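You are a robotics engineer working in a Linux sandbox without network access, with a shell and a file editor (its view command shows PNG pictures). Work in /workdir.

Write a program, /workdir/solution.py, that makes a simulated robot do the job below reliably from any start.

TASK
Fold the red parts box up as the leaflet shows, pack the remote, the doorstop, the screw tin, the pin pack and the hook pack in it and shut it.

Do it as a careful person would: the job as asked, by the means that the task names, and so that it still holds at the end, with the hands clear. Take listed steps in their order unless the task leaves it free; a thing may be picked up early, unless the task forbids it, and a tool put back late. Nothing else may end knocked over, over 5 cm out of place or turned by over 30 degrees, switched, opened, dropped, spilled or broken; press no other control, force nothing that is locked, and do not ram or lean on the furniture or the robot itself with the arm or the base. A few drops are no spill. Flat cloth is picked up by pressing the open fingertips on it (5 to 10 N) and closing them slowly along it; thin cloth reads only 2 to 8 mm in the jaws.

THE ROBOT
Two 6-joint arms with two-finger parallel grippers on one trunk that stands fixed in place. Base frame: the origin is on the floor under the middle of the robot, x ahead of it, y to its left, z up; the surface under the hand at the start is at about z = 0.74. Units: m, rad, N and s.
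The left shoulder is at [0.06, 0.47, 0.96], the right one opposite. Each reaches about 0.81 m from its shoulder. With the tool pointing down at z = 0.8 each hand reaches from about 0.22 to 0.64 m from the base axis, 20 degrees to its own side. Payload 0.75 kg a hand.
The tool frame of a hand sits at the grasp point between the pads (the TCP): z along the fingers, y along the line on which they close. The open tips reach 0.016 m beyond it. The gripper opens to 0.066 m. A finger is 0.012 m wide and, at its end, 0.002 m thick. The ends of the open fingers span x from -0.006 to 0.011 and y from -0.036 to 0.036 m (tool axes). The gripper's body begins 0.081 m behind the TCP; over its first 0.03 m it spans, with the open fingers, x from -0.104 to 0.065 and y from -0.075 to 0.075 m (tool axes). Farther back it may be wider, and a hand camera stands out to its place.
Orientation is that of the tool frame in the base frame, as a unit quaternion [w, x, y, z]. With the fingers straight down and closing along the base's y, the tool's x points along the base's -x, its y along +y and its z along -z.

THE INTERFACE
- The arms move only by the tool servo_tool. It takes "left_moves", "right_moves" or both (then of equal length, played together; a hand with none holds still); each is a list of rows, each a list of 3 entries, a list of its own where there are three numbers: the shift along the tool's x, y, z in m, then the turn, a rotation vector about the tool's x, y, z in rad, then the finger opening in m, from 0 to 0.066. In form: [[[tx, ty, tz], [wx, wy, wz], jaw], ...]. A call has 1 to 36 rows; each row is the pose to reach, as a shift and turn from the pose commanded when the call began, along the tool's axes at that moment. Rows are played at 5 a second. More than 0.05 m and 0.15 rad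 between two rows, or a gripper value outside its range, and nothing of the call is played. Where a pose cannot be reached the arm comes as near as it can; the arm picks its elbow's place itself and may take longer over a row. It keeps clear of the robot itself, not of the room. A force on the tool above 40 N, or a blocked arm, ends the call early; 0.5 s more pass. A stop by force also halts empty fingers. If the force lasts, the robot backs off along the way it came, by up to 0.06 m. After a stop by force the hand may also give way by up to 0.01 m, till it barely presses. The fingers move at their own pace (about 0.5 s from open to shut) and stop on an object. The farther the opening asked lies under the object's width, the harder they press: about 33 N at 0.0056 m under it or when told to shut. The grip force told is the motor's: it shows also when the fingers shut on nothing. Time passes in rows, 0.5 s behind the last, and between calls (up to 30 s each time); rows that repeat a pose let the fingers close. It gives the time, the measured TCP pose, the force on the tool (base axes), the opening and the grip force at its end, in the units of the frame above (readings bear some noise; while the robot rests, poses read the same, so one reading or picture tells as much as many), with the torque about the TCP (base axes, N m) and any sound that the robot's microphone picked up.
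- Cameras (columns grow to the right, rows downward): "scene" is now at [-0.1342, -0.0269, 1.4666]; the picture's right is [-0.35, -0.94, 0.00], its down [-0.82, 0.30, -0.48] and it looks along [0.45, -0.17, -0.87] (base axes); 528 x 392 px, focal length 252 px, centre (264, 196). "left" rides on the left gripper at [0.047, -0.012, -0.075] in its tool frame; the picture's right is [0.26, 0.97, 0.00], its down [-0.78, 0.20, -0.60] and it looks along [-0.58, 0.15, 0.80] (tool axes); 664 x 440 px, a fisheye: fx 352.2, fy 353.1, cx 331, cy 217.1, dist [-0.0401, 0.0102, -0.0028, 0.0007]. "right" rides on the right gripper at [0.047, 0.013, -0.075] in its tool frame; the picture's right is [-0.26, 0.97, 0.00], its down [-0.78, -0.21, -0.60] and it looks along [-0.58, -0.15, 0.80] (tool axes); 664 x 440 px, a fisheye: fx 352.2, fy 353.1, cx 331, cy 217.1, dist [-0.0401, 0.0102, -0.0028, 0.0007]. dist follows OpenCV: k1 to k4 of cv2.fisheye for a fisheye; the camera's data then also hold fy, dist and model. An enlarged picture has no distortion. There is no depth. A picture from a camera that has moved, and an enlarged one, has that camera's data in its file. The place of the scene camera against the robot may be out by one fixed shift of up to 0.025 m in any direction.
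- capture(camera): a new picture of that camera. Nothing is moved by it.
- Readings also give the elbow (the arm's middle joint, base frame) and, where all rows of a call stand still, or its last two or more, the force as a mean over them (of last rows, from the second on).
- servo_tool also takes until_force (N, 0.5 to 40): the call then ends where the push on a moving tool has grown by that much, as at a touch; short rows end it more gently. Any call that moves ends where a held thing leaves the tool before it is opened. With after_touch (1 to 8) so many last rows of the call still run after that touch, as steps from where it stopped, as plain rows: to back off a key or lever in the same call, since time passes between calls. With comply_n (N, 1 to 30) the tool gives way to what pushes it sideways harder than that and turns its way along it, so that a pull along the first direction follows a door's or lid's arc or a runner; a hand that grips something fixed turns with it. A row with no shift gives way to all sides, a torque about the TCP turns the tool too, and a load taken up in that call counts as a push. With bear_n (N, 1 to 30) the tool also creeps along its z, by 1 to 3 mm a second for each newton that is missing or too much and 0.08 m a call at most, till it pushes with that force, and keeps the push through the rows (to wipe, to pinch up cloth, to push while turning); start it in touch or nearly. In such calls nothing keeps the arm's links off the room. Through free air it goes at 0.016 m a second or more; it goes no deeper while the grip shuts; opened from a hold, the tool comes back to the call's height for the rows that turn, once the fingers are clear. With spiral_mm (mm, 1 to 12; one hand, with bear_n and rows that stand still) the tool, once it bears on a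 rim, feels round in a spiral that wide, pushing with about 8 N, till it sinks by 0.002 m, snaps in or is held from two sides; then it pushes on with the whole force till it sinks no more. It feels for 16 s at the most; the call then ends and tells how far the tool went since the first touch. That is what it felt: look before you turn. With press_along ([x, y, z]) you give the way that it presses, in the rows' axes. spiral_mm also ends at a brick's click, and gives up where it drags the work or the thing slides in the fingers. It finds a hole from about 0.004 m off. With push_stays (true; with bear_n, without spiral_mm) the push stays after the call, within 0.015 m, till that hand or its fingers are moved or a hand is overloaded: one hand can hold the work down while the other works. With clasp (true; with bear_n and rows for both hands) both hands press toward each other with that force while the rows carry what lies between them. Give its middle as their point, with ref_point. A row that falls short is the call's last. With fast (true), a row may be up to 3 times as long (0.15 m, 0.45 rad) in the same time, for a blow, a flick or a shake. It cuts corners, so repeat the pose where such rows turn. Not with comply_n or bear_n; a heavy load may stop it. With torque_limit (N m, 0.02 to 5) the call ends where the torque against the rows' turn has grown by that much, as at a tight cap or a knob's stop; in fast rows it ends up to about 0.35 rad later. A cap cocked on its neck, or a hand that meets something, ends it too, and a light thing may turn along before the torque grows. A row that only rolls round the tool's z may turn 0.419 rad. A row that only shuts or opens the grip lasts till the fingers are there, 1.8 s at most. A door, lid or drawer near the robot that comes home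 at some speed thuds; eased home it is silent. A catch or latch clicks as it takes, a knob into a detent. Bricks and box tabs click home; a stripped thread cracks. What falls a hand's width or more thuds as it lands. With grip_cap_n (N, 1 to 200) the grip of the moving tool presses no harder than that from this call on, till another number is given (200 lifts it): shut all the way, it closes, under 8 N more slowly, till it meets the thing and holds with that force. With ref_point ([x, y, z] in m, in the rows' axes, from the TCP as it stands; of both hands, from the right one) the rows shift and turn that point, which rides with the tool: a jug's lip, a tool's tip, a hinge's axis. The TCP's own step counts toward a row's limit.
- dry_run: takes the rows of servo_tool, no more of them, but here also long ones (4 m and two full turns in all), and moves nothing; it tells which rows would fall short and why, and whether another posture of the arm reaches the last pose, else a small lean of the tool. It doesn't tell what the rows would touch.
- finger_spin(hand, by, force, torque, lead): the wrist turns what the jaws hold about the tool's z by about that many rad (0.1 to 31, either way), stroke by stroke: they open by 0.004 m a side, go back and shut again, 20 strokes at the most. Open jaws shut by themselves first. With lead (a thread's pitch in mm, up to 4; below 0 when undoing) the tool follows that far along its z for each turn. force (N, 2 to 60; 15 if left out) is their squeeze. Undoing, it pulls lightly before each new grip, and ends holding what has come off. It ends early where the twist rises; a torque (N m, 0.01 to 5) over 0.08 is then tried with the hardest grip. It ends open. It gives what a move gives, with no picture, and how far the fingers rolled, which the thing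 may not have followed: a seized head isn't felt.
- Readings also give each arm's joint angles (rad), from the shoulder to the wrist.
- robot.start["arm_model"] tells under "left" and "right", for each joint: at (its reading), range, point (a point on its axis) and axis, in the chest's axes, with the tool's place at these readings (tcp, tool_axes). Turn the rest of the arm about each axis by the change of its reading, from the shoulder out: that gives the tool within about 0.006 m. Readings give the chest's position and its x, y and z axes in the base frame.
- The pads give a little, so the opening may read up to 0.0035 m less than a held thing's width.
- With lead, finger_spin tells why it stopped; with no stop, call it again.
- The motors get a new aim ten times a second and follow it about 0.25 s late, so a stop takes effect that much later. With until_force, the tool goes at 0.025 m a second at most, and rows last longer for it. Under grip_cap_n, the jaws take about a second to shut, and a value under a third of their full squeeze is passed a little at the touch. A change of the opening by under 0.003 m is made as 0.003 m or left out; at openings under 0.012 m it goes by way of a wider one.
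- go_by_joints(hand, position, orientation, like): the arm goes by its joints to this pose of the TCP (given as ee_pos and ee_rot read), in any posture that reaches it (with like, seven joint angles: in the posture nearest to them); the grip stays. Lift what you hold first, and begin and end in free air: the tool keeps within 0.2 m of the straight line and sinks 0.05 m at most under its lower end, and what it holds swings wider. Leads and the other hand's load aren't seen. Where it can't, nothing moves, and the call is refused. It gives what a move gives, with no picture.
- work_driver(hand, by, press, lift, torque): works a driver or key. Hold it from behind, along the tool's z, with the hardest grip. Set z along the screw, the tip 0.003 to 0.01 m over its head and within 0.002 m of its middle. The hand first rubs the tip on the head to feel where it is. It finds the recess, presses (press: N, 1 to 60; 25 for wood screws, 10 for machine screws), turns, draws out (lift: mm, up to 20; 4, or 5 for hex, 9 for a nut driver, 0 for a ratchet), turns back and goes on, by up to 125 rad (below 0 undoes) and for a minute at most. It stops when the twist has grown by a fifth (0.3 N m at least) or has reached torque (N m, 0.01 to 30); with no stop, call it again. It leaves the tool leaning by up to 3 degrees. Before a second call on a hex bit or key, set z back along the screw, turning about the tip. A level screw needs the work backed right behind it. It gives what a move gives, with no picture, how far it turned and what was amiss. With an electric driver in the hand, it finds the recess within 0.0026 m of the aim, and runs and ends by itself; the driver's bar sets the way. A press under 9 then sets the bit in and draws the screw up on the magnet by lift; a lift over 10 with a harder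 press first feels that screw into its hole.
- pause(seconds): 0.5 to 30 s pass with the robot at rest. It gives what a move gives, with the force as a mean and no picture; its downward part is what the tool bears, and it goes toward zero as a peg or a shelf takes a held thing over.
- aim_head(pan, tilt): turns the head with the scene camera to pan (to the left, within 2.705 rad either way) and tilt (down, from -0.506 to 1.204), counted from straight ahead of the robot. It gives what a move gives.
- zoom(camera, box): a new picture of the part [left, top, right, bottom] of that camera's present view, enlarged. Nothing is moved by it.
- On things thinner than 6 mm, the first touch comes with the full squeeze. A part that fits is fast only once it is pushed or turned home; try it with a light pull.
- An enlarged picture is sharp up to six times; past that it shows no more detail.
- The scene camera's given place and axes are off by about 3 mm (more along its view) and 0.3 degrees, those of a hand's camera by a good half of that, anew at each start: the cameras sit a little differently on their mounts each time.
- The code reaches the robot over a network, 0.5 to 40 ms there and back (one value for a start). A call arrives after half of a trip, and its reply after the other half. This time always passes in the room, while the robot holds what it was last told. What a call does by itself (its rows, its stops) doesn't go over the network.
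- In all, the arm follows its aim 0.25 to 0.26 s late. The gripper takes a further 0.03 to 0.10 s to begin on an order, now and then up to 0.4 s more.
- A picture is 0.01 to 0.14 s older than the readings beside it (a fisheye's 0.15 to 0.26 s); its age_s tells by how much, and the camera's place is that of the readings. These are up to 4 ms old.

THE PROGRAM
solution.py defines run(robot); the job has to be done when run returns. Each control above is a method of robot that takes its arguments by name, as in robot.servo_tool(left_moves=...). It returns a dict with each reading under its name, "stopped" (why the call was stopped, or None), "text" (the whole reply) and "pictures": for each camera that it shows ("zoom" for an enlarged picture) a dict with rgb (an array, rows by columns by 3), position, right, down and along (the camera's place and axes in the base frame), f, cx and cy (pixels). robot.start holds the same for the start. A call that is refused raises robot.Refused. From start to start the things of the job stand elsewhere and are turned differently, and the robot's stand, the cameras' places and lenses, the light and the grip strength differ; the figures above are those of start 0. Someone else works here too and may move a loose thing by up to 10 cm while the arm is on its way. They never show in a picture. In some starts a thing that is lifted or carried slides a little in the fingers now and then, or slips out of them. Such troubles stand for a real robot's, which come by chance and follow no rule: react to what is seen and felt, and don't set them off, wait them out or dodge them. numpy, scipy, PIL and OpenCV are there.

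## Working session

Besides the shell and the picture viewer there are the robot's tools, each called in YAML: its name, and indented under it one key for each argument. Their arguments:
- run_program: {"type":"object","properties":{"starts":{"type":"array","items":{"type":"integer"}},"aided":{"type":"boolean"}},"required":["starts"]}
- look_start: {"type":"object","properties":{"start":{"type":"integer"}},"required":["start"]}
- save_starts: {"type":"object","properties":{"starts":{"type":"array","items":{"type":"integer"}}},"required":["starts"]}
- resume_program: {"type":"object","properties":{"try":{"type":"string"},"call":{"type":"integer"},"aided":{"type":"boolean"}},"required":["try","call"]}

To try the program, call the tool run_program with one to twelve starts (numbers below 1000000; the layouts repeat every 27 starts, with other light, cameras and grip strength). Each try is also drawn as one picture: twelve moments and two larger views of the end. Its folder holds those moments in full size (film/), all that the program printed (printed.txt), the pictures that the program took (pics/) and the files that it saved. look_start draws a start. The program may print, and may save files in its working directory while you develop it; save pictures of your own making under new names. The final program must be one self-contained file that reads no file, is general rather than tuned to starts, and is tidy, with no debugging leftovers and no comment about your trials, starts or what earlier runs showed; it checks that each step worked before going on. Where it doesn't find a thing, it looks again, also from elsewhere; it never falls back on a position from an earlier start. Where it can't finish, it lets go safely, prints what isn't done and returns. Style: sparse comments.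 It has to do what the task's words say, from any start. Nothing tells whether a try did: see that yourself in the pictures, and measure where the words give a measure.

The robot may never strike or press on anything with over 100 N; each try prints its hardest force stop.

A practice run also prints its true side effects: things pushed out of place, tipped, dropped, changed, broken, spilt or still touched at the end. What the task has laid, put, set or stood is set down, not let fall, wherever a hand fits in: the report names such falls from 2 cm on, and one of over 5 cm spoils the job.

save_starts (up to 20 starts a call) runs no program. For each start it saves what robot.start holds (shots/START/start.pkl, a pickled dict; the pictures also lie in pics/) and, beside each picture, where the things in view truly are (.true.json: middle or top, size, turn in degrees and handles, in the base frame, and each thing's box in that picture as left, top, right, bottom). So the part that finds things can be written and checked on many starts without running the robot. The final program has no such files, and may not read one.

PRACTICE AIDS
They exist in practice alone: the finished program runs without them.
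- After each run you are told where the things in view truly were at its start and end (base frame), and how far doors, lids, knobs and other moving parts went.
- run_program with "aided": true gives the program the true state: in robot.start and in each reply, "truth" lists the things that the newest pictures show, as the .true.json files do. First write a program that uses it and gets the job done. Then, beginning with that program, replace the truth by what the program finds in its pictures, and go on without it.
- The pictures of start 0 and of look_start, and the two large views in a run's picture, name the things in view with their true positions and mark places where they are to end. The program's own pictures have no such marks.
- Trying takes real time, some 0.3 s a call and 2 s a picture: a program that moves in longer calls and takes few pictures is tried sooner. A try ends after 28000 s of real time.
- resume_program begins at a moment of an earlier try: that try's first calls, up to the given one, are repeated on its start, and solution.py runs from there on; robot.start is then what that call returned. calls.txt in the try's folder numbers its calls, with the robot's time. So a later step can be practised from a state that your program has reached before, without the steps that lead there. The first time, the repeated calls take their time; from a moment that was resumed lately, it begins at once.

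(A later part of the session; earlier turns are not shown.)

```bash
cd /workdir; cat src/44_items.py src/50_fold.py
```

```text
# Length, width and height; a thing's frame lies under its middle, with x along its length.
SIZES = {'remote': (0.14, 0.04, 0.019), 'doorstop': (0.09, 0.036, 0.022), 'screw tin': (0.05, 0.05, 0.021),
         'pin pack': (0.06, 0.04, 0.02), 'hook pack': (0.066, 0.042, 0.021)}
BLOCKS = ('remote', 'pin pack', 'hook pack')
HUES = {'doorstop': (13, 35), 'pin pack': (37, 68), 'hook pack': (85, 170)}
ROUNDING = {'remote': 0.003, 'hook pack': 0.002}
CLEAR_ENOUGH = {'remote': 0.75, 'doorstop': 0.62, 'screw tin': 0.8, 'pin pack': 0.5, 'hook pack': 0.58}
SHELF = np.array([[x, y, TABLE] for x in (0.22, 0.78) for y in (-0.18, 0.42)])


def ring(radius, z, n=24):
    a = np.linspace(0, 2 * np.pi, n, endpoint=False)
    return np.c_[radius * np.cos(a), radius * np.sin(a), np.full(n, z)]


def corners_of(name):
    """The corners of what shows in a thing's own colour."""
    length, width, height = SIZES[name]
    if name == 'screw tin':
        return ring(width / 2 - 0.0005, height)
    profile = [(-0.5, 0), (-0.5, 1), (0.5, 1), (0.5, 0)]
    if name == 'doorstop':
        profile[1:2] = [(-0.5, 0.1), (0.3, 1)]
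    V = np.array([[x * length, y * width, z * height] for x, z in profile for y in (-0.5, 0.5)])
    inward = np.sign([0, 0, height / 2] - V) * ROUNDING.get(name, 0)
    return np.concatenate([V + inward * (1 - keep) for keep in np.eye(3)])


def balanced(view):
    """The picture with the table as plain white, and its hue and saturation."""
    rgb = cv2.GaussianBlur(view.rgb.astype(np.float32), (0, 0), 0.7) + 3
    grey = (np.ptp(rgb, axis=2) < 0.33 * rgb.max(2))
    grey &= rgb.sum(2) >= 0.7 * np.percentile(rgb.sum(2)[grey], 85)
    rgb /= np.median(rgb[grey], axis=0)
    return rgb, *np.moveaxis(cv2.cvtColor(rgb, cv2.COLOR_RGB2HSV), 2, 0)[:2]


def likeness(view, name):
    """A picture that rises by one or more where the thing's colour begins."""
    rgb, hue, saturation = balanced(view)
    if name in HUES:
        return np.clip((saturation - 0.1) / 0.12, 0, 1) * (hue > HUES[name][0]) * (hue < HUES[name][1])
    if name == 'remote':
        return np.clip(-np.log(rgb.max(2)) / 0.4, 0, None) * np.clip((0.55 - saturation) / 0.15, 0, 1)
    return np.clip(np.log(rgb.min(2)) / 0.1 + 1, -4, None)


def silhouette(V, eye, n=48):
    """Points round the corners V as the eye sees them, and the level ways out from them."""
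    flat = (V - eye)[:, :2] / (eye[2] - V[:, 2:])
    hull = cv2.convexHull(flat.astype(np.float32), returnPoints=False)[:, 0]
    a, b = hull, np.roll(hull, -1)
    side = flat[b] - flat[a]
    ends = np.cumsum(norm(side, axis=1))
    s = (np.arange(n) + 0.5) * ends[-1] / n
    k = np.searchsorted(ends, s)
    length = norm(side[k], axis=1, keepdims=True)
    return V[b[k]] + (V[a[k]] - V[b[k]]) * (ends[k] - s)[:, None] / length, np.cross(np.c_[side[k] / length, s * 0], EZ)


def match_thing(view, image, name, places, yaws, depths):
    """For each place: how well the thing's outline shows there, and at which yaw. Red card may tint its sides."""
    scores, middle, V = [], places.mean(0), corners_of(name)
    shapes = [V, V[V[:, 2] > 0.01]] if name in BLOCKS and middle[2] > TABLE + CARD / 2 else [V]
    for V, yaw in itertools.product(shapes, yaws):
        X, out = silhouette(apply(pose(middle, rotvec([0, 0, yaw])), V), view.M[:3, 3])
        X = X + (places - middle)[:, None]
        steps = [sample(image, view.project(X - d * out)) - sample(image, view.project(X + d * out)) for d in depths]
        scores.append(np.clip(steps, -0.3, 1).mean((0, 2)))
    return np.max(scores, 0), np.asarray(yaws)[np.argmax(scores, 0) % len(yaws)]


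def yaw_steps(name):
    return np.radians(np.arange(0, {'screw tin': 1, 'doorstop': 360}.get(name, 180), 10))


def square(middle, span, step):
    return middle + np.mgrid[-span:span + 1e-6:step, -span:span + 1e-6:step, :1].reshape(3, -1).T


def fit_thing(view, name, M, span, yaws):
    """The thing's pose within span of M, and the share of its outline that shows."""
    image, p = likeness(view, name), M[:3, 3]
    for span, step, depths, twist in ((span, 0.003, [0.004], 5), (0.004, 0.001, [0.001, 0.002, 0.003], 1.5),
                                      (0.001, 0.0005, [0.001, 0.002, 0.003], 0)):
        places = square(p, span, step)
        scores, found = match_thing(view, image, name, places, yaws, depths)
        p, yaw = places[scores.argmax()], found[scores.argmax()]
        yaws = yaw + np.radians(twist / 2) * np.arange(-2, 3)[:1 if name == 'screw tin' else 5]
    return pose(p, rotvec([0, 0, yaw])), match_thing(view, image, name, p[None], [yaw], [0.003])[0][0]


def thing_guesses(view, name, region):
    """The likeliest poses of a thing within a level rectangle."""
    image = likeness(view, name)
    places = table_grid(0.004, region[0, 2], *np.c_[region.min(0), region.max(0)][:2]).reshape(-1, 3)
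    around = [view.project(places + step + EZ * SIZES[name][2] * 0.8) for step in ring(0.015, 0, 8)]
    places = places[(sample(image, np.array(around)) > 0.7).mean(0) > 0.2]
    if not len(places):
        return
    scores, yaws = match_thing(view, image, name, places, yaw_steps(name), [0.004])
    for _ in range(3):
        k = scores.argmax()
        if scores[k] > 0.35:
            yield pose(places[k], rotvec([0, 0, yaws[k]]))
        scores[norm(places - places[k], axis=1) < 0.04] = 0


def on_card(box, p):
    return panel_at(apply(inv(box.B), p)[:2]) in [NAMES.index(name) for name in ('floor', 'back', 'lid')]


def is_packed(box, name, M):
    """Whether the thing lies in the box, clear of where the wings and the flap go."""
    X = apply(inv(box.B) @ M, corners_of(name))
    return abs(X[:, 0]).max() < 0.092 and -0.092 < X[:, 1].min() and X[:, 1].max() < 0.076


def find_thing(rig, box, name, views, last=None):
    """The pose of a thing, if a close look confirms it where it was last or where one of the views suggests."""
    def guesses():
        yield from [(views[0][0], last)] if last is not None else []
        for view, region in views:
            for M in sorted(thing_guesses(view, name, region), key=lambda M: -fit_thing(view, name, M, 0.003, [yaw_of(M)])[1]):
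                yield view, M

    best = (CLEAR_ENOUGH[name], None)
    for view, guess in guesses():
        M = pose([*guess[:2, 3], TABLE + CARD * on_card(box, guess[:3, 3])], guess[:3, :3])
        M, score = fit_thing(view if view.arm else rig.zoom(apply(M, corners_of(name)), 8), name, M, 0.009, yaw_steps(name))
        print('   look', name, round(score, 2), np.round(M[:3, 3], 3), round(np.degrees(yaw_of(M))))  # dbg
        if score > 0.87 or guess is last and score > 0.85 * CLEAR_ENOUGH[name] and is_packed(box, name, M):
            return M
        best = max(best, (score, M), key=lambda o: o[0])
    return best[1]


def find_by_hand(rig, box, names):
    """Look for things with the hands' cameras, from above."""
    found = {}
    for arm, x, y in ((rig.right, 0.33, -0.2), (rig.left, 0.3, 0.05), (rig.left, 0.46, 0.16), (rig.left, 0.3, 0.3),
                      (rig.right, 0.42, -0.1), (rig.right, 0.38, -0.42)):
        if len(found) < len(names):
            p = np.array([x, y, TABLE + 0.27])
            M = pose(p, leaning(arm, p, 80 * (x - 0.46)))
            rig.travel(arm, M, arm.posture([M])[0])
            rig.move(arm, [(M, OPEN)] * 4)
            view = rig.hand_view(arm)
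            region = view.on_plane(view.c, TABLE) + np.array([[-0.22, -0.22, 0], [0.22, 0.22, 0]])
            seen = {name: find_thing(rig, box, name, [(view, region)]) for name in names if name not in found}
            found |= {name: M for name, M in seen.items() if M is not None}
            park(rig, arm)
    return found


WIDE = OPEN + GAP
HOVER = 0.12
PRESS, FIRM = 21, 26
# Angle to which a crease is folded, and where it then comes to rest.
FOLDED, RESTS = [12, 30, 60, 75, 135, 150, 180], [0, 10, 25, 35, 76, 87, 110]
LENGTH = {'near': WALL, 'far': WALL, 'inner': INNER_END - INNER, 'near wing': WING_END - WING, 'far wing': WING_END - WING,
          'flap': FLAP_END - FLAP}


class Section:
    """A panel's cross-section in its crease's frame, as its fold's angle changes."""

    def __init__(self, box, name):
        rim = [(RIM - FRONT, 0), (INNER - RIM, box.angle['top']), (0.003, box.angle['top'] + box.angle['inner'])]
        self.links = rim if name == 'front' else [(LENGTH[name], 0)]

    def least_lean(self, angle, inset):
        """The lean at which the inner finger clears the inner wall, which rides on the front wall."""
        if len(self.links) == 1:
            return 0
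        a = angle + self.links[-1][1]
        y, z = self(angle)[1] + (INNER_END - INNER) * np.array([cosd(a), sind(a)])
        return np.degrees(np.arctan2(0.006 - y - inset, z)) - 5

    def __call__(self, angle):
        """Its outer face, and the corner that a finger's pad takes hold of."""
        p, outer = np.zeros(2), []
        for length, more in self.links:
            a = angle + more
            way, off = np.array([cosd(a), sind(a)]), CARD / 2 * np.array([sind(a), -cosd(a)])
            outer += [p + off + way * t for t in np.linspace(0, length, int(length / 0.0005))]
            p = p + way * length
        return np.array(outer), outer[-1] if len(self.links) > 1 else p - off


def tip_height(lean):
    return CARD / 2 + 0.002 * max(sind(lean), 0)


def in_hand(points, inset, lean):
    """Across and up the fingers, from the tip that stands on the parent panel."""
    p = points - [-inset, tip_height(lean)]
    return p @ [cosd(lean), sind(lean)], p @ [-sind(lean), cosd(lean)]


def gap_for(section, angle, inset, lean):
    outer, end = section(angle)
    across, up = in_hand(np.r_[outer, [end]], inset, lean)
    return np.max((across - up * PAD_SLOPE)[up > min(0, up.max() - 1e-4)])


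def rolling_way(section, rest, inset, tilt, most=36):
    """(angle, lean, gap) while the panel's edge sticks to the outer finger and the hand rolls."""
    angles = np.arange(rest, 110, 0.5)
    ends = np.array([section(a)[1] for a in angles])
    bite = in_hand(ends[0], inset, tilt)[1]
    way = [(angles[abs(in_hand(ends, inset, lean)[1] - bite).argmin()], lean) for lean in np.linspace(tilt, most, 14)]
    return [(angle, lean, gap_for(section, angle, inset, lean)) for angle, lean in way]


def sliding_way(section, rest, inset, target, most=40):
    """(angle, lean, gap) while the closing outer finger pushes the panel over."""
    radius, lean, way = min(0.8 * inset, 0.03), 0, []
    for angle in np.linspace(rest, target, int(abs(target - rest) / 5) + 2):
        if way and angle > 55:
            lean = min(np.degrees(np.arctan2(radius * sind(angle), inset + radius * cosd(angle))), lean + 4.5, most)
        lean = max(lean, section.least_lean(angle, inset)) if way else 0
        across, up = in_hand(section(angle)[1], inset, lean)
        if way and across + up * PAD_SLOPE < 0.002:
            break
        way.append((angle, lean, gap_for(section, angle, inset, lean)))
    return way


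def stand(C, inset, lean, gap, rise, flip, side=0):
    """The hand with one fingertip at inset inside the crease C."""
    R = turn(EX, lean) @ turn(EY, side) @ axes(-EZ, flip * EY)
    return C @ pose([0, -inset, tip_height(lean) + rise] - R @ [0.003, -flip * gap / 2, TIP], R)


def tips_at(p, R):
    return pose(p - R @ [0.003, 0, TIP], R)


def lifted(M, height):
    return pose([0, 0, height]) @ M


def pushing(M, point, force):
    return np.r_[force, np.cross(point - M[:3, 3], force)]


def easiest(arm, *groups):
    """Of (choice, way of poses) pairs, the choice that the arm follows best, with its first joints.
    A later group counts only where the earlier ones are hard to follow."""
    best = (-np.inf,)
    for options in groups:
        best = max([best] + [(*arm.posture(way)[::-1], choice) for choice, way in options], key=lambda o: o[0])
        if best[0] > 0.1:
            break
    if best[0] < 0:
        raise Stopped('a place is out of reach')
    return best[2], best[1]


def withdraw(rig, arm, jaw=OPEN):
    """Open where the hand stands and leave along the fingers."""
    here = arm.goal
    rig.move(arm, [(here, jaw)] * 3, grip_cap_n=200)
    out = here @ pose([0, 0, -0.06])
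    rig.move(arm, [out, lifted(out, max(TABLE + HOVER + TIP - out[2, 3], 0))], step=0.02)


def arrive(rig, arm, box, M, q):
    """Travel to M and make sure that the box is still where it was."""
    rig.travel(arm, M, q)
    now = box.but(box.B, {})
    locate(rig, now, held=NAMES)
    if norm((now.B @ inv(box.B) @ M - M)[:3, 3]) > 0.004 or abs(wrap(yaw_of(now.B) - yaw_of(box.B))) > 0.035:
        box.B = now.B
        raise Stopped('the box has moved')


def pry(rig, box, name, target, hold=0, tilt=-2.5, along=0, hand_over=None):
    """One fingertip stands inside the crease while the other finger takes the panel's edge up and over.
    Returns which way round the hand stood, or None if the panel has not got to its target."""
    arm, section, rest, press = rig.right, Section(box, name), box.angle[name], PRESS
    reach, height = section(rest - 8 * (name != 'front' and 30 < rest < 56))[0][:, 0].max(), section(rest)[0][:, 1].max()
    slack, clear = (0.001, 0.055) if name == 'front' else (0.0055, 0.008)
    inset = min(WIDE - slack - reach, 0.05)
    C, tilt = box.crease(name) @ pose([along, 0, 0]), tilt if rest < 4 else -1
    (flip, swerve), q = easiest(arm, *[[((flip, swerve), [stand(C, inset, 0, WIDE, HOVER, flip)] + [
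        stand(C, inset, lean, 0.05, 0, flip, swerve * max(lean, 0)) for lean in (-5, 15, 23, 31, 40)])
        for flip in (1, -1) for swerve in {amount, -amount}] for amount in (0, 0.35, 0.5)])
    print('flip', flip, swerve)  # dbg
    more_press = 0

    def pressing(lean, gap, under=0., force=None):
        side = swerve * max(lean, 0)
        M = stand(C, inset, lean, min(gap, WIDE), 0.004 * abs(sind(side)), flip, side)
        force = (force or press) + more_press
        return M, gap - GAP - under, pushing(M, apply(C, [0, -inset, 0]), -force * EZ - 2 * C[:3, 1])

    def roll(way, under, force=None, **options):
        rig.move(arm, [pressing(lean, gap, under, force) for _, lean, gap in way], step=0.008, **options)

    outside = inset - (0.0055 - slack) * 1.5
    arrive(rig, arm, box, stand(C, outside, 0, WIDE, HOVER, flip), q)
    rig.move(arm, [(stand(C, outside, tilt, WIDE, rise, flip), OPEN) for rise in (height + clear, 0.008)], step=0.02,
             grip_cap_n=200)
    rig.settle(arm)
    try:
        rig.move(arm, [stand(C, inset, tilt, WIDE, 0.004, flip), pressing(tilt, WIDE, 0, 18)], step=0.004)
        S(rig, arm, C, 'touch', flip)  # dbg
        more_press = np.clip(25 - arm.force[2], -8, 0)
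        for rolls in itertools.count():
            if rest > (33 if name == 'front' else 52):
                break
            gap, press = gap_for(section, rest, inset, tilt), PRESS
            rig.move(arm, [pressing(tilt, gap, gap - gap_for(section, 55, inset, tilt))] * 5, grip_cap_n=12 if rest < 10 else 9)
            S(rig, arm, C, f'pinch {tilt:.1f} {rest:.0f} {gap - GAP:.4f}', flip)  # dbg
            if arm.width + GAP < gap_for(section, 42, inset, tilt) and rest > 15:
                rest = 50
                break
            if rolls == 3:
                raise Stopped('the edge sticks')
            press += np.clip(FIRM - arm.force[2], 0, 14 if rest < 10 else 9)
            if rest < 4:
                more = np.clip(arm.width + GAP - gap, 0.001 - inset, 0.006)
                C, inset = C @ pose([0, more, 0]), inset + more
            way = rolling_way(section, rest, inset, tilt)
            roll(way[:1] * 2 + way, 0.008)
            S(rig, arm, C, 'want %.0f/%.0f/%.4f' % (*way[-1][:2], way[-1][2] - GAP), flip)  # dbg
            slipped = arm.squeeze < 2
            roll([(0, lean, gap + 0.005) for _, lean, gap in way[:1:-3]] + [(0, -1, WIDE)], 0, 15, twist=0.12)
            if slipped and rest < 12:
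                raise Stopped('the edge slipped')
            rest, tilt = min(np.interp(way[-1][0] - 3, FOLDED, RESTS), 40), -1
            box.angle[name] = rest
        way = sliding_way(section, rest, inset, target)
        roll(way + way[-1:], 0.001, PRESS, grip_cap_n=12)
        box.angle[name] = max(rest, np.interp(target, FOLDED, RESTS))
        if hold:
            rig.pause(hold)
        S(rig, arm, C, 'want %.0f/%.0f/%.4f' % (*way[-1][:2], way[-1][2] - GAP), flip)  # dbg
        if hand_over:
            hand_over()
            rig.move(arm, [(stand(C, inset, way[-1][1], WIDE, 0.002, flip), OPEN)] * 2
                     + [stand(C, 0.061, 0, WIDE, rise, flip) for rise in (0.004, 0.072)], grip_cap_n=200)
            return flip
        back = [(0, lean, gap + 0.005) for angle, lean, gap in way[::-2] if angle > way[-1][0] / 2]
        roll(way[-1:] + back + [(0, 5, back[-1][2] + 0.005)], 0, 9, twist=0.12, grip_cap_n=200)
        rig.move(arm, [stand(C, inset, 0, arm.jaw + GAP, rise, flip) for rise in (0.004, HOVER)], step=0.025)
    except Stopped as why:
        print('   pry stopped:', why)  # dbg
        withdraw(rig, arm)
        if hand_over:
            raise
        return None
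    S(rig, arm, C, 'left', flip)  # dbg
    return flip


def wall_grip(box, name, along, flip, bite=0.025):
    """The hand on a wall, from above, holding it about upright."""
    C, angle = box.crease(name), max(box.angle[name], 82)
    up = C[:3, :3] @ [0, cosd(angle), sind(angle)]
    return tips_at(apply(C, [along, 0, 0]) + up * (WALL - bite), axes(-up, flip * C[:3, 1]))


def slide_way(box, M, B):
    """The hand at M takes the box to B, turning it as far from the other things as the way allows."""
    half = between(box.B, B, 1, 9, 2)[0]
    half[1, 3] = min(box.B[1, 3], B[1, 3])
    return [M, half @ inv(box.B) @ M, B @ inv(box.B) @ M]


def shift_box(rig, box, B):
    """Slide the box to B by a standing wall, or else by pressing on its floor."""
    arm, walls = rig.right, [name for name in ('near', 'far') if box.angle[name] > 48]
    grips = [(wall_grip(box, name, 0, flip), max(WALL * cosd(box.angle[name]) - 0.008, 0) * box.crease(name)[:3, 1])
             for name in walls for flip in (1, -1)]
    if not walls:
        B = pose(B[:3, 3], box.B[:3, :3])
        grips = [(tips_at(apply(box.B, [0, -0.06, CARD]), turn(EZ, spin) @ DOWN), np.zeros(3)) for spin in (0, 90, 180, 270)]
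    ways = [(slide_way(box, M, B), slant) for M, slant in grips]
    (way, slant), q = easiest(arm, [((way, slant), [way[0] @ pose([0, 0, -0.09])] + way) for way, slant in ways])
    first, jaw = pose(0.6 * slant) @ way[0], min(0.04 + norm(slant), OPEN)
    arrive(rig, arm, box, lifted(first @ pose([0, 0, -0.05]), 0.05), q)
    rig.move(arm, [(first @ pose([0, 0, -0.04]), jaw), first], grip_cap_n=200)
    if walls:
        rig.move(arm, [(way[0], 0)] * 6, grip_cap_n=18)
        rig.move(arm, [lifted(M, 0.002) for M in way] + way[-1:], step=0.008, twist=0.04)
        rig.settle(arm, 0.004, 1)
        rig.move(arm, [(pose(0.6 * B[:3, :3] @ box.B[:3, :3].T @ slant) @ way[-1], jaw - 0.01)], step=0.004, grip_cap_n=200)
    else:
        pull = 3 * unit(B[:3, 3] - box.B[:3, 3])
        rig.move(arm, [(M, jaw, pushing(M, M[:3, 3], pull * (k > 0) - 8 * EZ)) for k, M in enumerate(way)], step=0.008)
    withdraw(rig, arm, jaw - 0.01)
    box.B = B


def hold_down(rig, box, x):
    """Press the left fingertips on the flat inner wall."""
    arm, p = rig.left, apply(box.B, [x, 0.185, CARD])
    for tilt in (15, 25, 33, 40):
        ways = [[tips_at(p + EZ * rise, leaning(arm, p, tilt, spin)) for rise in (0.1, -0.02, 0)] for spin in (90, -90)]
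        (q, ease), way = max(((arm.posture(way), way) for way in ways), key=lambda o: o[0][1] > 0.03)
        if ease > 0.03:
            break
    arrive(rig, arm, box, way[0], q)
    rig.move(arm, [(lifted(way[2], 0.01), 0.003), (way[2], 0.003, pushing(way[2], p, -13 * EZ))], grip_cap_n=200)


def lift_off(rig, arm, height=0.1):
    rig.move(arm, [arm.goal, lifted(arm.goal, height)], step=0.025)


def ear_grip(box, name, angle, flip, bite=0.015, radius=0.035):
    """The hand on an ear from above, holding its wall about upright."""
    wall, held = PANELS[name][0], Box(box.B)
    held.angle[wall] = np.interp(angle, [0, 60], [90, 85])
    C, up = held.crease(name), held.frames()[wall][:3, :3] @ PANELS[wall][2]
    way, normal = C[:3, :3] @ [0, cosd(angle), sind(angle)], C[:3, :3] @ [0, -sind(angle), cosd(angle)]
    return tips_at(C[:3, 3] + up * (0.0247 - bite) + way * radius, axes(-up, flip * normal))


def fold_ear(rig, box, name, target):
    """Take a standing ear from above and turn it about its crease."""
    arm, rest = rig.right, box.angle[name]
    angles = np.linspace(rest, target, int((target - rest) / 6) + 2)
    ways = [[ear_grip(box, name, a, flip) for a in angles] for flip in (1, -1)]
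    way, q = easiest(arm, [(way, [lifted(way[0], HOVER)] + way[::5] + way[-1:]) for way in ways])
    rig.travel(arm, lifted(way[0], 0.08), q)
    rig.move(arm, [(way[0] @ pose([0, 0, -0.03]), 0.05), way[0]], grip_cap_n=200)
    rig.move(arm, [(way[0], 0)] * 5, grip_cap_n=20)
    print('   grip', arm.width, arm.force, tstr(rig.reply), 'D405', inv(box.B)[:3, :3] @ -way[0][:3, 0])  # dbg
    back = [M for M, a in zip(way, angles) if a > np.interp(target, FOLDED, RESTS)][::-1]
    rig.move(arm, way + way[-1:] * 20 + back, twist=0.12)
    withdraw(rig, arm, 0.025)
```

```bash
cd /workdir; cat src/60_front.py src/70_lid.py dev/dbg.py sumry.py
```

```text
ROLLED = {'front': 90, 'top': 80, 'inner': 100, 'near front ear': 90, 'far front ear': 90}
SPRUNG = {'top': 36, 'inner': 80}


def straddle(C, y, z, gap, flip, lean=0, side=0):
    """The hand across the crease C, its inner fingertip at (y, z) in the crease's frame."""
    return stand(C, -y, lean, gap, z - tip_height(lean), flip, side)


def rolled(angle):
    """Where the inner fingertip is and how far the jaws are open when the inner wall points this way."""
    top = np.interp(angle, [233, 257, 270], [0, 45, 65])
    hinge = np.array([0, RIM - FRONT]) + (INNER - RIM) * np.array([-sind(top), cosd(top)])
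    tip = hinge + 0.042 * np.array([cosd(angle), sind(angle)]) + CARD / 2 * np.array([sind(angle), -cosd(angle)])
    across, up = [CARD / 2, RIM - FRONT + (INNER - RIM) * (top < 20)] - tip
    return *tip, max(across - up * PAD_SLOPE, 0.008)


def roll_front(rig, box):
    """The left hand keeps the raised front wall up while the right one regrips, rolls the inner wall in and pinches."""
    left, right = rig.arms
    C = box.crease('front')
    near, far = C @ pose([-0.075, 0, 0]), C @ pose([0.05, 0, 0])
    ways = [[straddle(near, -0.022, z, 0.042, flip, -42, -15) for z in (0.15, 0.075, 0.044)] for flip in (1, -1)]
    (above, over, down), q = easiest(left, [(way, way) for way in ways])
    away = pose(C[:3, :3] @ [-0.03, 0.08, 0.02]) @ above
    rig.travel(left, away, q)

    def hand_over():
        rig.move(left, [(pose(C[:3, :3] @ [0, 0.03, 0.03]) @ over, 0.04), over], grip_cap_n=200)
        rig.settle(left)
        rig.move(left, [down], step=0.005)
    flip = pry(rig, box, 'front', 87, along=0.05, hand_over=hand_over)
    y, z, gap = rolled(212)
    rig.move(right, [straddle(far, y - 0.002, height, WIDE, flip) for height in (0.072, 0.052)], step=0.01)
    rig.move(right, [(straddle(far, y - 0.002, 0.048, gap + 0.004, flip), gap + GAP),
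                     (straddle(far, y, z, gap, flip), gap - GAP)], step=0.004)
    rig.move(left, [(left.goal, 0.05), left.goal @ pose([0, 0, -0.08]), away, pose([0, 0.1, 0.03]) @ away], step=0.02)
    way = [(straddle(far, y, z, gap, flip), gap - GAP) for y, z, gap in map(rolled, range(220, 271, 10))]
    rig.move(right, [row for row in way for _ in range(3)] + [(way[-1][0], 0)] * 4, step=0.004)


def onto_rim(rig, arm, C, x, sides):
    """Bring shut fingertips over the rim of the rolled wall; returns the way there."""
    p = apply(C, [x, -0.006, 0.058])
    back = [0, 0.1, 0.08] if arm is rig.left else 0.03 * EZ
    ways = [[tips_at(p + step, C[:3, :3] @ turn(EX, -tilt) @ turn(EY, side) @ axes(-EZ, flip * EX))
             for step in (back, 0.025 * EZ, -0.04 * EZ, 0 * EZ)] for side in sides for tilt in range(2, 13, 2) for flip in (-1, 1)]
    away, above, _, down = way = next((way for way in ways if arm.posture(way)[1] > 0.05), ways[-1])
    rig.travel(arm, away, arm.posture(way)[0])
    rig.move(arm, [(above, 0.003)] + [lifted(down, 0.006)] * 3, grip_cap_n=200)
    rig.settle(arm)
    return away, above, down


def press_home(rig, box, B):
    """The right hand takes the box to B and holds the rolled wall loosely; the left one presses on its rim till both tabs click."""
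    left, right = rig.arms
    way = slide_way(box, right.where(), B)
    rig.move(right, [lifted(M, 0.002) for M in way] + way[-1:], step=0.008, twist=0.04)
    M, before = right.where(), rig.clicks
    box.B, box.angle = B, {**box.angle, **ROLLED}
    rig.move(right, [(M, 0, pushing(M, M[:3, 3], -8 * EZ))] * 2)
    M = lifted(M, TABLE + 0.025 + TIP - M[2, 3])
    locate(rig, box, held=ROLLED)
    C = box.crease('front')

    def press(arm, down, forces):
        for force in forces:
            if rig.clicks < before + 2:
                rig.move(arm, [(down, 0.003, pushing(down, apply(down, [0.003, 0, TIP]), -force * EZ))] * 5)
                show(rig, arm, f'{force}', C);print(tstr(rig.reply))  # dbg

    away, above, down = onto_rim(rig, left, C, -0.08, [-15])
    for most, both in ((27, False), (31, False), (27, True)):
        with contextlib.suppress(Stopped):
            press(left, down, [14])
            rig.move(right, [(right.goal, 0.014)] * 3 + [M] * 2 + [(M, 0.0098)] * 4)
            press(left, down, [20, 24, most])
            rig.move(right, [(M, 0.014)] * 3 + [(M, 0.02)] * 4)
            show(rig, right, 'open', C);print(tstr(rig.reply))  # dbg
            if both and rig.clicks < before + 2:
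                rig.move(right, [lifted(M, 0.05)])
                press(right, onto_rim(rig, right, C, 0.07, [0])[2], [10, 17, 24, 28])
        if rig.clicks >= before + 2:
            break
    rig.move(left, [above, away], step=0.025)
    park(rig, left)
    withdraw(rig, right, 0.03)
    return rig.clicks - before


def hold_box(rig, box):
    """The left hand takes the near wall and keeps the box down."""
    arm, M = rig.left, wall_grip(box, 'near', 0.035, 1, 0.022)
    p, across = apply(M, [0.003, 0, TIP]), box.B[:3, 0]
    for tilt in (15, 22, 29, 36, 43):
        grips = [tips_at(p, turn(across, -tilt) @ M[:3, :3] @ turn(EZ, spin)) for spin in (0, 180)]
        grip = min(grips, key=lambda G: G[:3, 0] @ box.B[:3, 1])
        q, ease = arm.posture([lifted(grip, 0.07), lifted(grip, -0.03)])
        if ease > 0.03:
            break
    arrive(rig, arm, box, lifted(grip, 0.07), q)
    rig.move(arm, [(lifted(grip, 0.035), 0.025), grip], grip_cap_n=200)
    rig.move(arm, [(grip, 0)] * 4 + [(grip, 0, pushing(grip, p, -15 * EZ))] * 2)


def on_panel(box, name, point, **angles):
    return apply(box.but(box.B, angles).frames()[name], point)


def raise_lid(rig, box):
    """While the left hand holds the box, carry the lid up by its far wing, which may turn between the pads."""
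    hold_box(rig, box)
    arm, across, angles = rig.right, box.B[:3, 0], np.linspace(box.angle['back'], 90, 16)
    ways = [[tips_at(on_panel(box, 'far wing', [WING + 0.024, -0.24, CARD / 2], back=a),
                     turn(across, -0.55 * a) @ axes(-EZ, flip * across)) for a in angles] for flip in (1, -1)]
    way, q = easiest(arm, [(way, [lifted(way[0], 0.08)] + way[::3]) for way in ways])
    rig.travel(arm, lifted(way[0], 0.08), q)
    rig.move(arm, [(lifted(way[0], 0.03), 0.03), way[0]], grip_cap_n=200)
    rig.move(arm, [(way[0], 0)] * 5, grip_cap_n=15)
    rig.move(arm, way)
    rig.pause(5)
    rig.move(arm, [M for M, a in zip(way, angles) if a > 35][::-1])
    withdraw(rig, arm, 0.03)
    withdraw(rig, rig.left, 0.025)
    clear_hands(rig)


def behind_lid(box, back, lid, depth=-0.003):
    """The open right fingertips on the lid's outside."""
    p = on_panel(box, 'lid', [0.01, -FLAP + np.interp(back + lid, [90, 150], [0.025, 0.05]), depth], back=back, lid=lid)
    return tips_at(p, turn(box.B[:3, 0], np.interp(back + lid, [90, 170], [50, 30])) @ axes(-EZ, box.B[:3, 0]))


def from_front(box, p, tilt=55):
    return tips_at(p, turn(box.B[:3, 0], -tilt) @ axes(-EZ, box.B[:3, 1]))


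def lower_lid(rig, box, target):
    """The left fingertips stop the box from sliding while the right ones push the lid over; they stay on it."""
    left, right = rig.arms
    back, lid, ahead = box.angle['back'], box.angle['lid'], box.B[:3, 1]
    stop = from_front(box, apply(box.B, [0, FRONT + 0.005, 0.036]))
    before = pose(0.04 * ahead) @ stop
    arrive(rig, left, box, lifted(before, 0.07), left.posture([before, stop])[0])
    rig.move(left, [(before, 0.003), stop], grip_cap_n=200)
    stages = [(a, lid) for a in np.linspace(back, 90, int((90 - back) / 9) + 1)]
    stages += [(90, a) for a in np.linspace(lid, target, int(abs(target - lid) / 7) + 2)[1:]]
    way, start = [behind_lid(box, *stage) for stage in stages], behind_lid(box, back, lid, -0.03)
    away = pose(-0.04 * ahead) @ start
    rig.travel(right, lifted(away, 0.07), right.posture([away] + way)[0])
    rig.move(right, [(away, 0.05), start], grip_cap_n=200)
    rig.move(right, way + way[-1:] * 10)
    show(rig, right, 'pushed', box.B);look(rig, box.B, (0, 0, .06), .16)  # dbg
    rig.move(left, [pose(0.06 * ahead) @ stop, pose(0.07 * ahead + 0.08 * EZ) @ stop])


def tuck_flap(rig, box, bend):
    """One left finger keeps the lid down while the other bends the flap in, against the right hand, and leads it into the box."""
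    left, right = rig.arms
    lid, flap = 68, box.angle['flap']
    lower_lid(rig, box, lid + 2)
    box.angle['back'] = 90
    locate(rig, box, {'lid': (lid - 6, lid + 6), 'flap': (flap - 4, flap + 12)}, ['back'])
    save(rig, 'held', box=box.__dict__)  # dbg
    along, ahead, flap = box.B[:3, 0], box.B[:3, 1], box.angle['flap']
    backing = apply(box.B, [0, -FRONT - CARD / 2, 0.04])
    R = turn(along, 35) @ axes(-EZ, along)
    behind = pose(backing - R @ [0.009 if R[2, 0] > 0 else -0.001, 0, TIP], R)

    def on_flap(lid, flap, force=0., off=0.):
        p = on_panel(box, 'flap', [0, -FLAP - 0.026, -0.001 - off], back=90, lid=lid, flap=flap)
        gap = np.interp(flap, [65, 90], [0.04, 0.031])
        M = from_front(box, p, np.interp(flap, [65, 105], [28, 42])) @ pose([0, -gap / 2, 0])
        return M, gap - GAP, pushing(M, p, force * unit(backing + 0.012 * EZ - p))

    def bear(start, end):
        stages = [*np.linspace(start, end, 4)[1:], end]
        rig.move_both([on_flap(*stage) for stage in stages],
                      [(behind, 0.05, pushing(behind, backing, stage[2] * ahead)) for stage in stages])
        return (left.where() - left.goal - right.where() + right.goal)[:3, 3] @ ahead

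    rig.move(left, [on_flap(lid, flap, 0, 0.025), on_flap(lid, flap, 0, 0.008)])
    rig.settle(left)
    rig.move(left, [on_flap(lid, flap)] * 2, step=0.004)
    rig.move(right, [lifted(right.goal, 0.025), pose(0.06 * EZ - 0.03 * ahead) @ behind, pose(-0.025 * ahead) @ behind])
    rig.move(right, [behind] * 2, step=0.006)
    more, stage = 0, (lid, flap, 0)
    for lid, angle in [(lid, a) for a in np.linspace(flap, bend, 5)[1:]] + [(a, bend) for a in (lid, 72, 76, 79)]:
        last, stage = stage, (lid, angle, np.clip(0.09 * (angle - flap) + more, 0, 12))
        too_wide = bear(last, stage)
        more += 300 * (too_wide - 0.001)
        print('   tuck', np.round(stage, 1), round(too_wide * 1000, 1), np.round((left.where() - left.goal)[:3, 3] * 1000, 1), end='');look(rig, box.B, (0, 0, .06), .12)  # dbg
    bear(stage, (lid, 92, 0))
    box.angle.update(back=90, lid=lid + 1, flap=max(flap, 0.58 * bend))
    show(rig, left, 'eased', box.B);look(rig, box.B, (0, 0, .06), .12)  # dbg
    rig.move(right, [pose(-0.02 * ahead) @ behind, pose(0.06 * EZ - 0.02 * ahead) @ behind, behind_lid(box, 90, lid, -0.025)])
    rig.move(right, [behind_lid(box, 90, lid + 2)] * 2, step=0.005)
    show(rig, right, 'on lid', box.B);look(rig, box.B, (0, 0, .06), .12)  # dbg
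    rig.move(left, [left.goal @ pose([0, 0, -0.05]), pose(0.05 * ahead + 0.1 * EZ) @ left.goal])


def press_lid(rig, box):
    """Press the lid home, step by step as long as it gives way."""
    arm, back, lid = rig.right, box.angle['back'], box.angle['lid']
    if norm(arm.goal[:3, 3] - behind_lid(box, back, lid)[:3, 3]) > 0.03:
        above = behind_lid(box, back, lid, -0.06)
        arrive(rig, arm, box, above, arm.posture([above, behind_lid(box, 90, 90)])[0])
        rig.move(arm, [(behind_lid(box, back, lid, -0.01), 0.05)], grip_cap_n=200)
    for t in np.linspace(0, 1, 5)[1:]:
        M = behind_lid(box, back + t * (90 - back), lid + t * (90 - lid))
        rig.move(arm, [(M, 0.05, pushing(M, M[:3, 3], -3 * EZ))] * 2, step=0.005)
        show(rig, arm, 'press', box.B);look(rig, box.B, (0, 0, .06), .12)  # dbg
        if (arm.where() - M)[2, 3] > 0.009:
            break
    rig.pause(3)
    rig.move(arm, [lifted(arm.goal, 0.02), lifted(arm.goal, 0.08)], step=0.01)
    clear_hands(rig)
    rig.pause(5)


import pickle, json, os
np.set_printoptions(precision=4, suppress=True, linewidth=200)
def show(rig,arm,tag='',B=None):
    M=arm.where();G=arm.goal;p=apply(M,EZ*TIP);g=apply(G,EZ*TIP)
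    if B is not None: p=apply(inv(B),p);g=apply(inv(B),g)
    s=[k+': '+str(v) for k,v in rig.reply.items() if 'sound' in k or 'heard' in k]
    print(f"{tag:8s} t={rig.clock:.0f} {arm.name[0]} tip",np.round(p*1000,1),'off',np.round((p-g)*1000,1),'rot',np.round(np.degrees(logrot(M[:3,:3]@G[:3,:3].T)),1),'F',arm.force,'w',arm.width,arm.squeeze,*s)
def truth(r,B=None):
    o=[]
    for t in r.get('truth',[]):
        if t['name']=='red parts box': o.append(f"box {t['centre']} yaw {t['yaw']} tilt {t['tilt']}")
        elif 'now' in t and 'red parts' in t['name']: o.append(f"{t['name'][14:]}={t['now']:.0f}") if abs(t['now'])>.4 else 0
    print('   TRUTH','; '.join(o))
class Counting:
    def __init__(s,robot,n=0): s._r=robot;s.n=n;s.start=robot.start;s.Refused=robot.Refused
    def __getattr__(s,k):
        if k.startswith('_'): raise AttributeError(k)
        f=getattr(s._r,k)
        def g(**kw):
            s.n+=1;r=f(**kw);s.zooms=s.__dict__.get('zooms',0)+(k=='zoom')
            if k in('servo_tool','go_by_joints'):
                h=kw.get('hand') or ('left' if 'left_moves' in kw else 'right');w,x,y,z=r[h+'_ee_rot'];Rm=Rotation.from_quat([x,y,z,w]).as_matrix()
                open('trace.txt','a').write(f"{s.n} t={r['clock']:.0f} {k[:5]} {h[0]} n={len(kw.get(h+'_moves',[]))} p={np.round(np.array(r[h+'_ee_pos'])*1000)} z={np.round(Rm[:,2],2)} w={r[h+'_grip_width']} {r[h+'_finger_force']} F={r[h+'_ft_force']} | {tstr(r)}\n")
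            if r.get('stopped'): print('STOP',s.n,k,r['stopped'])
            for l in r.get('text','').split('\n'):
                if k in('servo_tool','go_by_joints','pause') and not l.startswith(('clock','left_','right_','chest','head pan','right joints allow','left joints allow','stops so far','stopped in')): print('NOTE',s.n,l,[x for x in r if not x.startswith(('clock','left','right','chest','head','text','truth','pictures','stopped'))])
            return r
        return g
def _enc(o):
    if isinstance(o,Arm): return ('ARM',dict(o.__dict__))
    return o
def save(rig,name,**extra):
    d={k:v for k,v in rig.__dict__.items() if k not in('robot','left','right','arms','wide','last')}
    w=dict(rig.wide.__dict__);w.pop('arm',None)
    pickle.dump((rig.robot.n,d,[dict(a.__dict__) for a in rig.arms],w,rig.robot.start,extra),open(f'ck_{name}.pkl','wb'))
    print('CHECKPOINT',name,'call',rig.robot.n)
def load(robot,path):
    n,d,arms,w,start,extra=pickle.load(open(path,'rb'))
    robot=Counting(robot,n);robot.start=start
    rig=Rig.__new__(Rig);rig.clicks=0;rig.__dict__.update(d);rig.robot=robot;rig.arms=[]
    for a in arms:
        A=Arm.__new__(Arm);A.push=NO_PUSH;A.__dict__.update(a);rig.arms.append(A)
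    rig.left,rig.right=rig.arms
    rig.wide=View.__new__(View);rig.wide.__dict__.update(w)
    return rig,extra
def look(rig,B,c=(0,0,0),r=0.13):
    z=rig.zoom(apply(B,np.array(c)+np.array([[r,r,0],[-r,-r,0],[r,-r,0],[-r,r,0]])));print('      ',tstr(rig.last));return z
def resume(robot,path,n=None):
    rig,ex=load(robot,'/workdir/runs/'+path);box=Box(None);box.__dict__.update(ex['box'])
    if n:
        rig.robot.n=n;rig.ask('pause',seconds=.5)
        for a in rig.arms:
            a.jaw=min(a.width,OPEN);a.restart();M=pose(PARKED[a.name],DOWN);rig.travel(a,M,a.posture([M])[0])
    return rig,box
def go_on(rig,box,*steps):
    try:
        for step in steps:
            step(rig,box);save(rig,step.__name__,box=box.__dict__)
    except Failed as why: print('GIVEN UP',why)
    clear_hands(rig)
def tipat(p,R,y=0): return pose(np.asarray(p)-R@[0.0025,y,TIP],R)
def peek(rig,arm,side=-1,half=60):
    """zoom of the hand camera on a fingertip"""
    v=rig.hand_view(arm) if not hasattr(arm,'tipuv') else None
    if v is not None: arm.mount0=v.mount;arm.tipuv=(v.f,v.c,v.k)
    V=View.__new__(View);V.f,V.c,V.k=arm.tipuv;V.M=arm.mount0
    uv=V.project(np.array([.0025,side*(arm.width/2+.0015),TIP]))
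    r=rig.robot.zoom(camera=arm.name,box=[int(uv[0]-half*1.5),int(uv[1]-half),int(uv[0]+half*1.5),int(uv[1]+half)]);truth(r)
TN={'right side':'near','left side':'far','front wall':'front','wall top':'top','inner wall':'inner','back wall':'back','lid':'lid','lid flap':'flap','right lid wing':'near wing','left lid wing':'far wing'}
for a,b in(('right','near'),('left','far')):
    for e_ in('front','back'): TN[f'{a} {e_} ear']=f'{b} {e_} ear'
def angs(r): return {TN[t['name'][14:]]:t['now'] for t in r.get('truth',[]) if 'now' in t and t['name'][14:] in TN}
QUIET=[]
def tstr(r):
    b=[f"{t['centre']} {t['yaw']-180 if t['yaw']>0 else t['yaw']+180:.0f}/{t['tilt']}" for t in r.get('truth',[]) if t['name']=='red parts box']
    return ' '.join(b)+' '+' '.join(f"{''.join(w[0] for w in k.split()) if ' ' in k else k}={v:.0f}" for k,v in sorted(angs(r).items()) if abs(v)>.5 and k not in QUIET)
def S(rig,arm,C,tag,flip=1):
    p=apply(inv(C)@arm.where(),[.0025,-flip*(arm.width+GAP)/2,TIP]);d=np.degrees(logrot(arm.where()[:3,:3]@arm.goal[:3,:3].T))@C[:3,:3]
    print(f"{tag:22s} anchor",np.round(p*1000,1),'rot',np.round(d,1),'Fz',arm.force[2],'w',arm.width,arm.squeeze,'|',tstr(rig.reply))
def true_box(rig,box,lid=False):
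    look_at=apply(box.B,[[.16,.2,0],[-.16,-.37,0],[.16,-.37,0],[-.16,.2,0]])
    if lid: rig.zoom(apply(box.B,[[.14,-.2,0],[-.14,-.37,0],[.14,-.37,0],[-.14,-.2,0]]));box.angle.update(angs(rig.last))
    rig.zoom(look_at);r=rig.last;box.angle.update(angs(r))
    P=[];Q=[]
    for t in r['truth']:
        n=TN.get(t['name'][14:])
        if t['name']=='red parts box': P.append([0,0]);Q.append(t['centre'][:2]);yaw=np.radians(t['yaw']-180)
        elif n in('near','far','front','back'): P.append(PANELS[n][1][:2]);Q.append(t['pivot'][:2])
    P,Q=np.array(P),np.array(Q)
    if len(P)>2:
        a,b=P-P.mean(0),Q-Q.mean(0);yaw=np.arctan2((a[:,0]*b[:,1]-a[:,1]*b[:,0]).sum(),(a*b).sum())
    c=Q.mean(0)-rotvec([0,0,yaw])[:2,:2]@P.mean(0)
    T=flat_pose(*c,yaw)
    if not hasattr(rig,'true_off'): rig.true_off=box.B@inv(T)
    box.B=rig.true_off@T;return box
def astr(box): return f"{np.round(box.B[:2,3],3)} {np.degrees(yaw_of(box.B)):.1f} "+' '.join(f"{''.join(w[0] for w in k.split()) if ' ' in k else k}={v:.0f}" for k,v in box.angle.items() if abs(v)>.5 and k not in box.fixed)
def truth_of(rig,name):
    for t in rig.reply.get('truth',[]):
        if t['name']==name: print('   TRUE',name,t['centre'],t['yaw'],t['tilt'])

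def note(rig,box,unknown):
    T=[t for t in rig.last.get('truth',[]) if t['name']=='red parts box']
    with open('locates.pkl','ab') as f: pickle.dump(dict(zoom=rig.robot.zooms,n=rig.robot.n,B=box.B,angle=dict(box.angle),fixed=set(box.fixed),unknown=unknown,shift=rig.scene_shift,T=T,TA=angs(rig.last)),f)
import sys,re,glob
# compact log of a run: steps, stops, locate scores
for d in sys.argv[1:]:
  for p in sorted(glob.glob(f'/workdir/runs/{d}*/printed.txt')):
    print('=====',p.split('/')[-2]);out=[]
    for l in open(p):
        l=l.rstrip()
        if l.startswith('STEP'):
            m=re.match(r'STEP the (.*) is not (.*) (\d+) t=(\d+)',l);out.append(f'\n{m[4]}s {m[1]}/{m[2]}#{m[3]}' if m else l)
        elif 'stopped' in l and not l.startswith(('NOTE','STOP')): out.append('['+l.split('stopped:')[1].strip()[:60]+']')
        elif l.startswith('STOP') and 'left the tool' not in l: out.append('[STOP '+l[5:90]+']')
        elif l.startswith('NOTE') and 'reach' in l: out.append('[reach]')
        elif l.startswith(('Given','GIVEN','Trace','PLAN','CHECKPOINT')) or 'Error' in l: out.append('\n'+l.replace('CHECKPOINT','CK')[:120])
        elif 'locate' in l:
            m=re.match(r'\s*locate (\S+) \[\s*(\S+)\s+(\S+)\s*\] (\S+) (.*)\| T (.*)',l)
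            if not m: continue
            e=dict(x.split('=') for x in m[5].split());t=dict(x.split('=') for x in m[6].split() if '=' in x)
            bad=[f'{k}={e[k]}(T{t[k]})' for k in e if k in t and abs(float(e[k])-float(t[k]))>4]
            out.append(m[1]+(' '+','.join(bad) if bad else ''))
    print(' '.join(out))
```

```bash
cd /workdir; ls runs | tail -12; grep -n -A45 "CHECKPOINT fold_lid_edges" runs/077_start45/printed.txt | cut -c1-220 | head -5; grep -n "PLAN\|hand sees\|stopped\|look remote\|TRUE\|down  \|STOP" runs/077_start45/printed.txt | sed -n '/PLAN/,$p' | cut -c1-200 | head -70
```

```text
072_start0
073_start0
074_start0
075_start0
076_start0
076_start10
076_start13
076_start9
077_start37
077_start39
077_start42
077_start45
282:CHECKPOINT fold_lid_edges call 582
283-STEP the box is not in place 0 t=1050
284-   locate 0.93 [ 0.418 -0.176] 6.6  | T [0.409, -0.178, 0.742] 6/0 fbe=88 ffe=90 front=90 inner=99 near=89 nbe=89 nfe=90 top=80
285-   locate 0.96 [ 0.389 -0.179] 0.0 near=87 nbe=90 far=89 fbe=89 | T [0.38, -0.181, 0.741] 0/0 flap=70 nw=91
286-   locate 0.95 [ 0.389 -0.179] 0.0 near=87 nbe=90 far=89 fbe=89 | T [0.38, -0.181, 0.741] 0/0 flap=70 nw=91
302:PLAN remote left
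303:   hand sees remote 0.83 [-0.5  1.   0. ] 0.5 z [ 0.  0. -1.]
304:down     t=1082 l tip [337.  139.2 757.8] off [ 6.5 -8.1 13.8] rot [-1.7 -1.3 -0.4] F [-11.   12.9  32.9] w 0.0644 0.1
305:   stopped: a finger stands on something
307:   look remote 0.25 [0.315 0.148 0.74 ] 96
308:   look remote 0.49 [ 0.259 -0.164  0.74 ] 89
309:   look remote 0.5 [ 0.26 -0.21  0.74] 90
310:   look remote 0.45 [ 0.265 -0.411  0.74 ] 90
311:   look remote 0.75 [0.27  0.095 0.74 ] 3
312:   look remote 0.65 [0.304 0.097 0.74 ] 3
313:   look remote 0.5 [ 0.26  -0.162  0.74 ] 90
319:PLAN doorstop left
320:   hand sees doorstop 0.83 [-2.5  1.5  0. ] -0.2 z [ 0.  0. -1.]
321:down     t=1106 l tip [326.  300.1 744.9] off [0.8 0.1 0.9] rot [-0.  -0.2  0.1] F [ 0.4 -0.6  4.6] w 0.0589 0.2
324:   TRUE doorstop [0.322, 0.008, 0.751] 15.0 0
326:   look remote 0.48 [ 0.259 -0.161  0.74 ] 89
327:   look remote 0.49 [ 0.26  -0.211  0.74 ] 90
328:   look remote 0.45 [ 0.265 -0.412  0.74 ] 90
329:   look remote 0.74 [0.27  0.095 0.74 ] 3
330:   look remote 0.65 [0.304 0.097 0.74 ] 3
331:   look remote 0.49 [ 0.26  -0.162  0.74 ] 90
336:PLAN doorstop right
337:   hand sees doorstop 0.83 [-0.5 -0.5  0. ] 0.3 z [ 0.  0. -1.]
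338:down     t=1144 r tip [345.8  17.  746. ] off [0.4 2.8 2. ] rot [ 0.4 -0.1  0.4] F [ -9.4 -17.    3.3] w 0.0589 0.0
341:   TRUE doorstop [0.379, -0.161, 0.754] 89.0 0
343:   look remote 0.49 [ 0.259 -0.164  0.74 ] 89
344:   look remote 0.48 [ 0.26  -0.212  0.74 ] 90
345:   look remote 0.44 [ 0.265 -0.412  0.74 ] 90
346:   look remote 0.75 [0.27  0.095 0.74 ] 3
347:   look remote 0.65 [0.304 0.097 0.74 ] 3
348:   look remote 0.49 [ 0.26  -0.162  0.74 ] 90
354:PLAN screw tin left
355:   hand sees screw tin 0.98 [-1.  2.  0.] -12.5 z [ 0.  0. -1.]
356:down     t=1186 l tip [451.3 260.6 742.9] off [ 0.3  1.5 -1.1] rot [ 0.1 -0.   0.2] F [ 3.8 -0.6  0. ] w 0.066 0.0
359:   TRUE screw tin [0.325, 0.005, 0.753] 170.0 1
361:   look remote 0.48 [ 0.259 -0.164  0.74 ] 91
362:   look remote 0.48 [ 0.26  -0.211  0.74 ] 90
363:   look remote 0.45 [ 0.265 -0.411  0.74 ] 90
364:   look remote 0.75 [0.27  0.095 0.74 ] 3
365:   look remote 0.65 [0.304 0.097 0.74 ] 3
366:   look remote 0.5 [ 0.26  -0.165  0.74 ] 90
371:PLAN remote right
372:   hand sees remote 0.78 [-4.5  0.   0. ] 0.3 z [ 0.31  0.02 -0.95]
375:down     t=1220 r tip [269.7  94.8 762.6] off [-0.8 -0.5 16.5] rot [-0.2  0.4 -0. ] F [-0.2 -0.4  2.8] w 0.066 0.0
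376:   stopped: a finger stands on something
378:   look remote 0.75 [0.27  0.095 0.74 ] 3
379:   look remote 0.5 [ 0.259 -0.167  0.74 ] 89
380:   look remote 0.5 [ 0.26 -0.21  0.74] 90
381:   look remote 0.45 [ 0.265 -0.412  0.74 ] 90
382:   look remote 0.75 [0.27  0.095 0.74 ] 3
383:   look remote 0.64 [0.304 0.097 0.74 ] 3
384:   look remote 0.49 [ 0.26  -0.162  0.74 ] 90
389:PLAN remote right
390:   hand sees remote 0.79 [-1.   0.5  0. ] -0.8 z [ 0.31  0.02 -0.95]
391:down     t=1240 r tip [273.9  94.8 746.9] off [ 0.3 -1.   0.9] rot [-0.4  0.   0.1] F [ -5.2 -19.7   3.8] w 0.066 0.1
394:   TRUE remote [0.436, -0.186, 0.753] -1.0 0
396:   look remote 0.89 [ 0.448 -0.183  0.743] 91
401:PLAN screw tin right
402:   hand sees screw tin 0.95 [0.5 0.  0. ] -6.5 z [ 0.  0. -1.]
403:down     t=1271 r tip [337.    9.9 742.6] off [ 0.5 -1.1 -1.4] rot [-0.1 -0.   0.1] F [-0.1 -3.2  2.5] w 0.0658 0.1
406:   TRUE screw tin [0.382, -0.236, 0.753] 86.0 0
408:   look remote 0.88 [ 0.45  -0.183  0.743] 91
414:PLAN pin pack left
415:   hand sees pin pack 1.0 [-1.5  1.5  0. ] -0.8 z [ 0.17  0.01 -0.98]
416:down     t=1303 l tip [629.9 231.6 743.2] off [-1.3 -0.2 -0.5] rot [ 0.3  0.5 -0.3] F [-14.5   6.    3.7] w 0.0658 0.1
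419:   TRUE pin pack [0.323, 0.008, 0.75] 56.0 0
421:   look remote 0.88 [ 0.45  -0.183  0.743] 91
426:PLAN pin pack right
427:   hand sees pin pack 0.92 [-1.  -1.5  0. ] -0.5 z [ 0.  0. -1.]
428:down     t=1337 r tip [327.3  11.  744.2] off [ 0.2 -0.7  0.2] rot [-0.3  0.1 -0.5] F [-0.4 -1.1  3.8] w 0.0649 0.0
```

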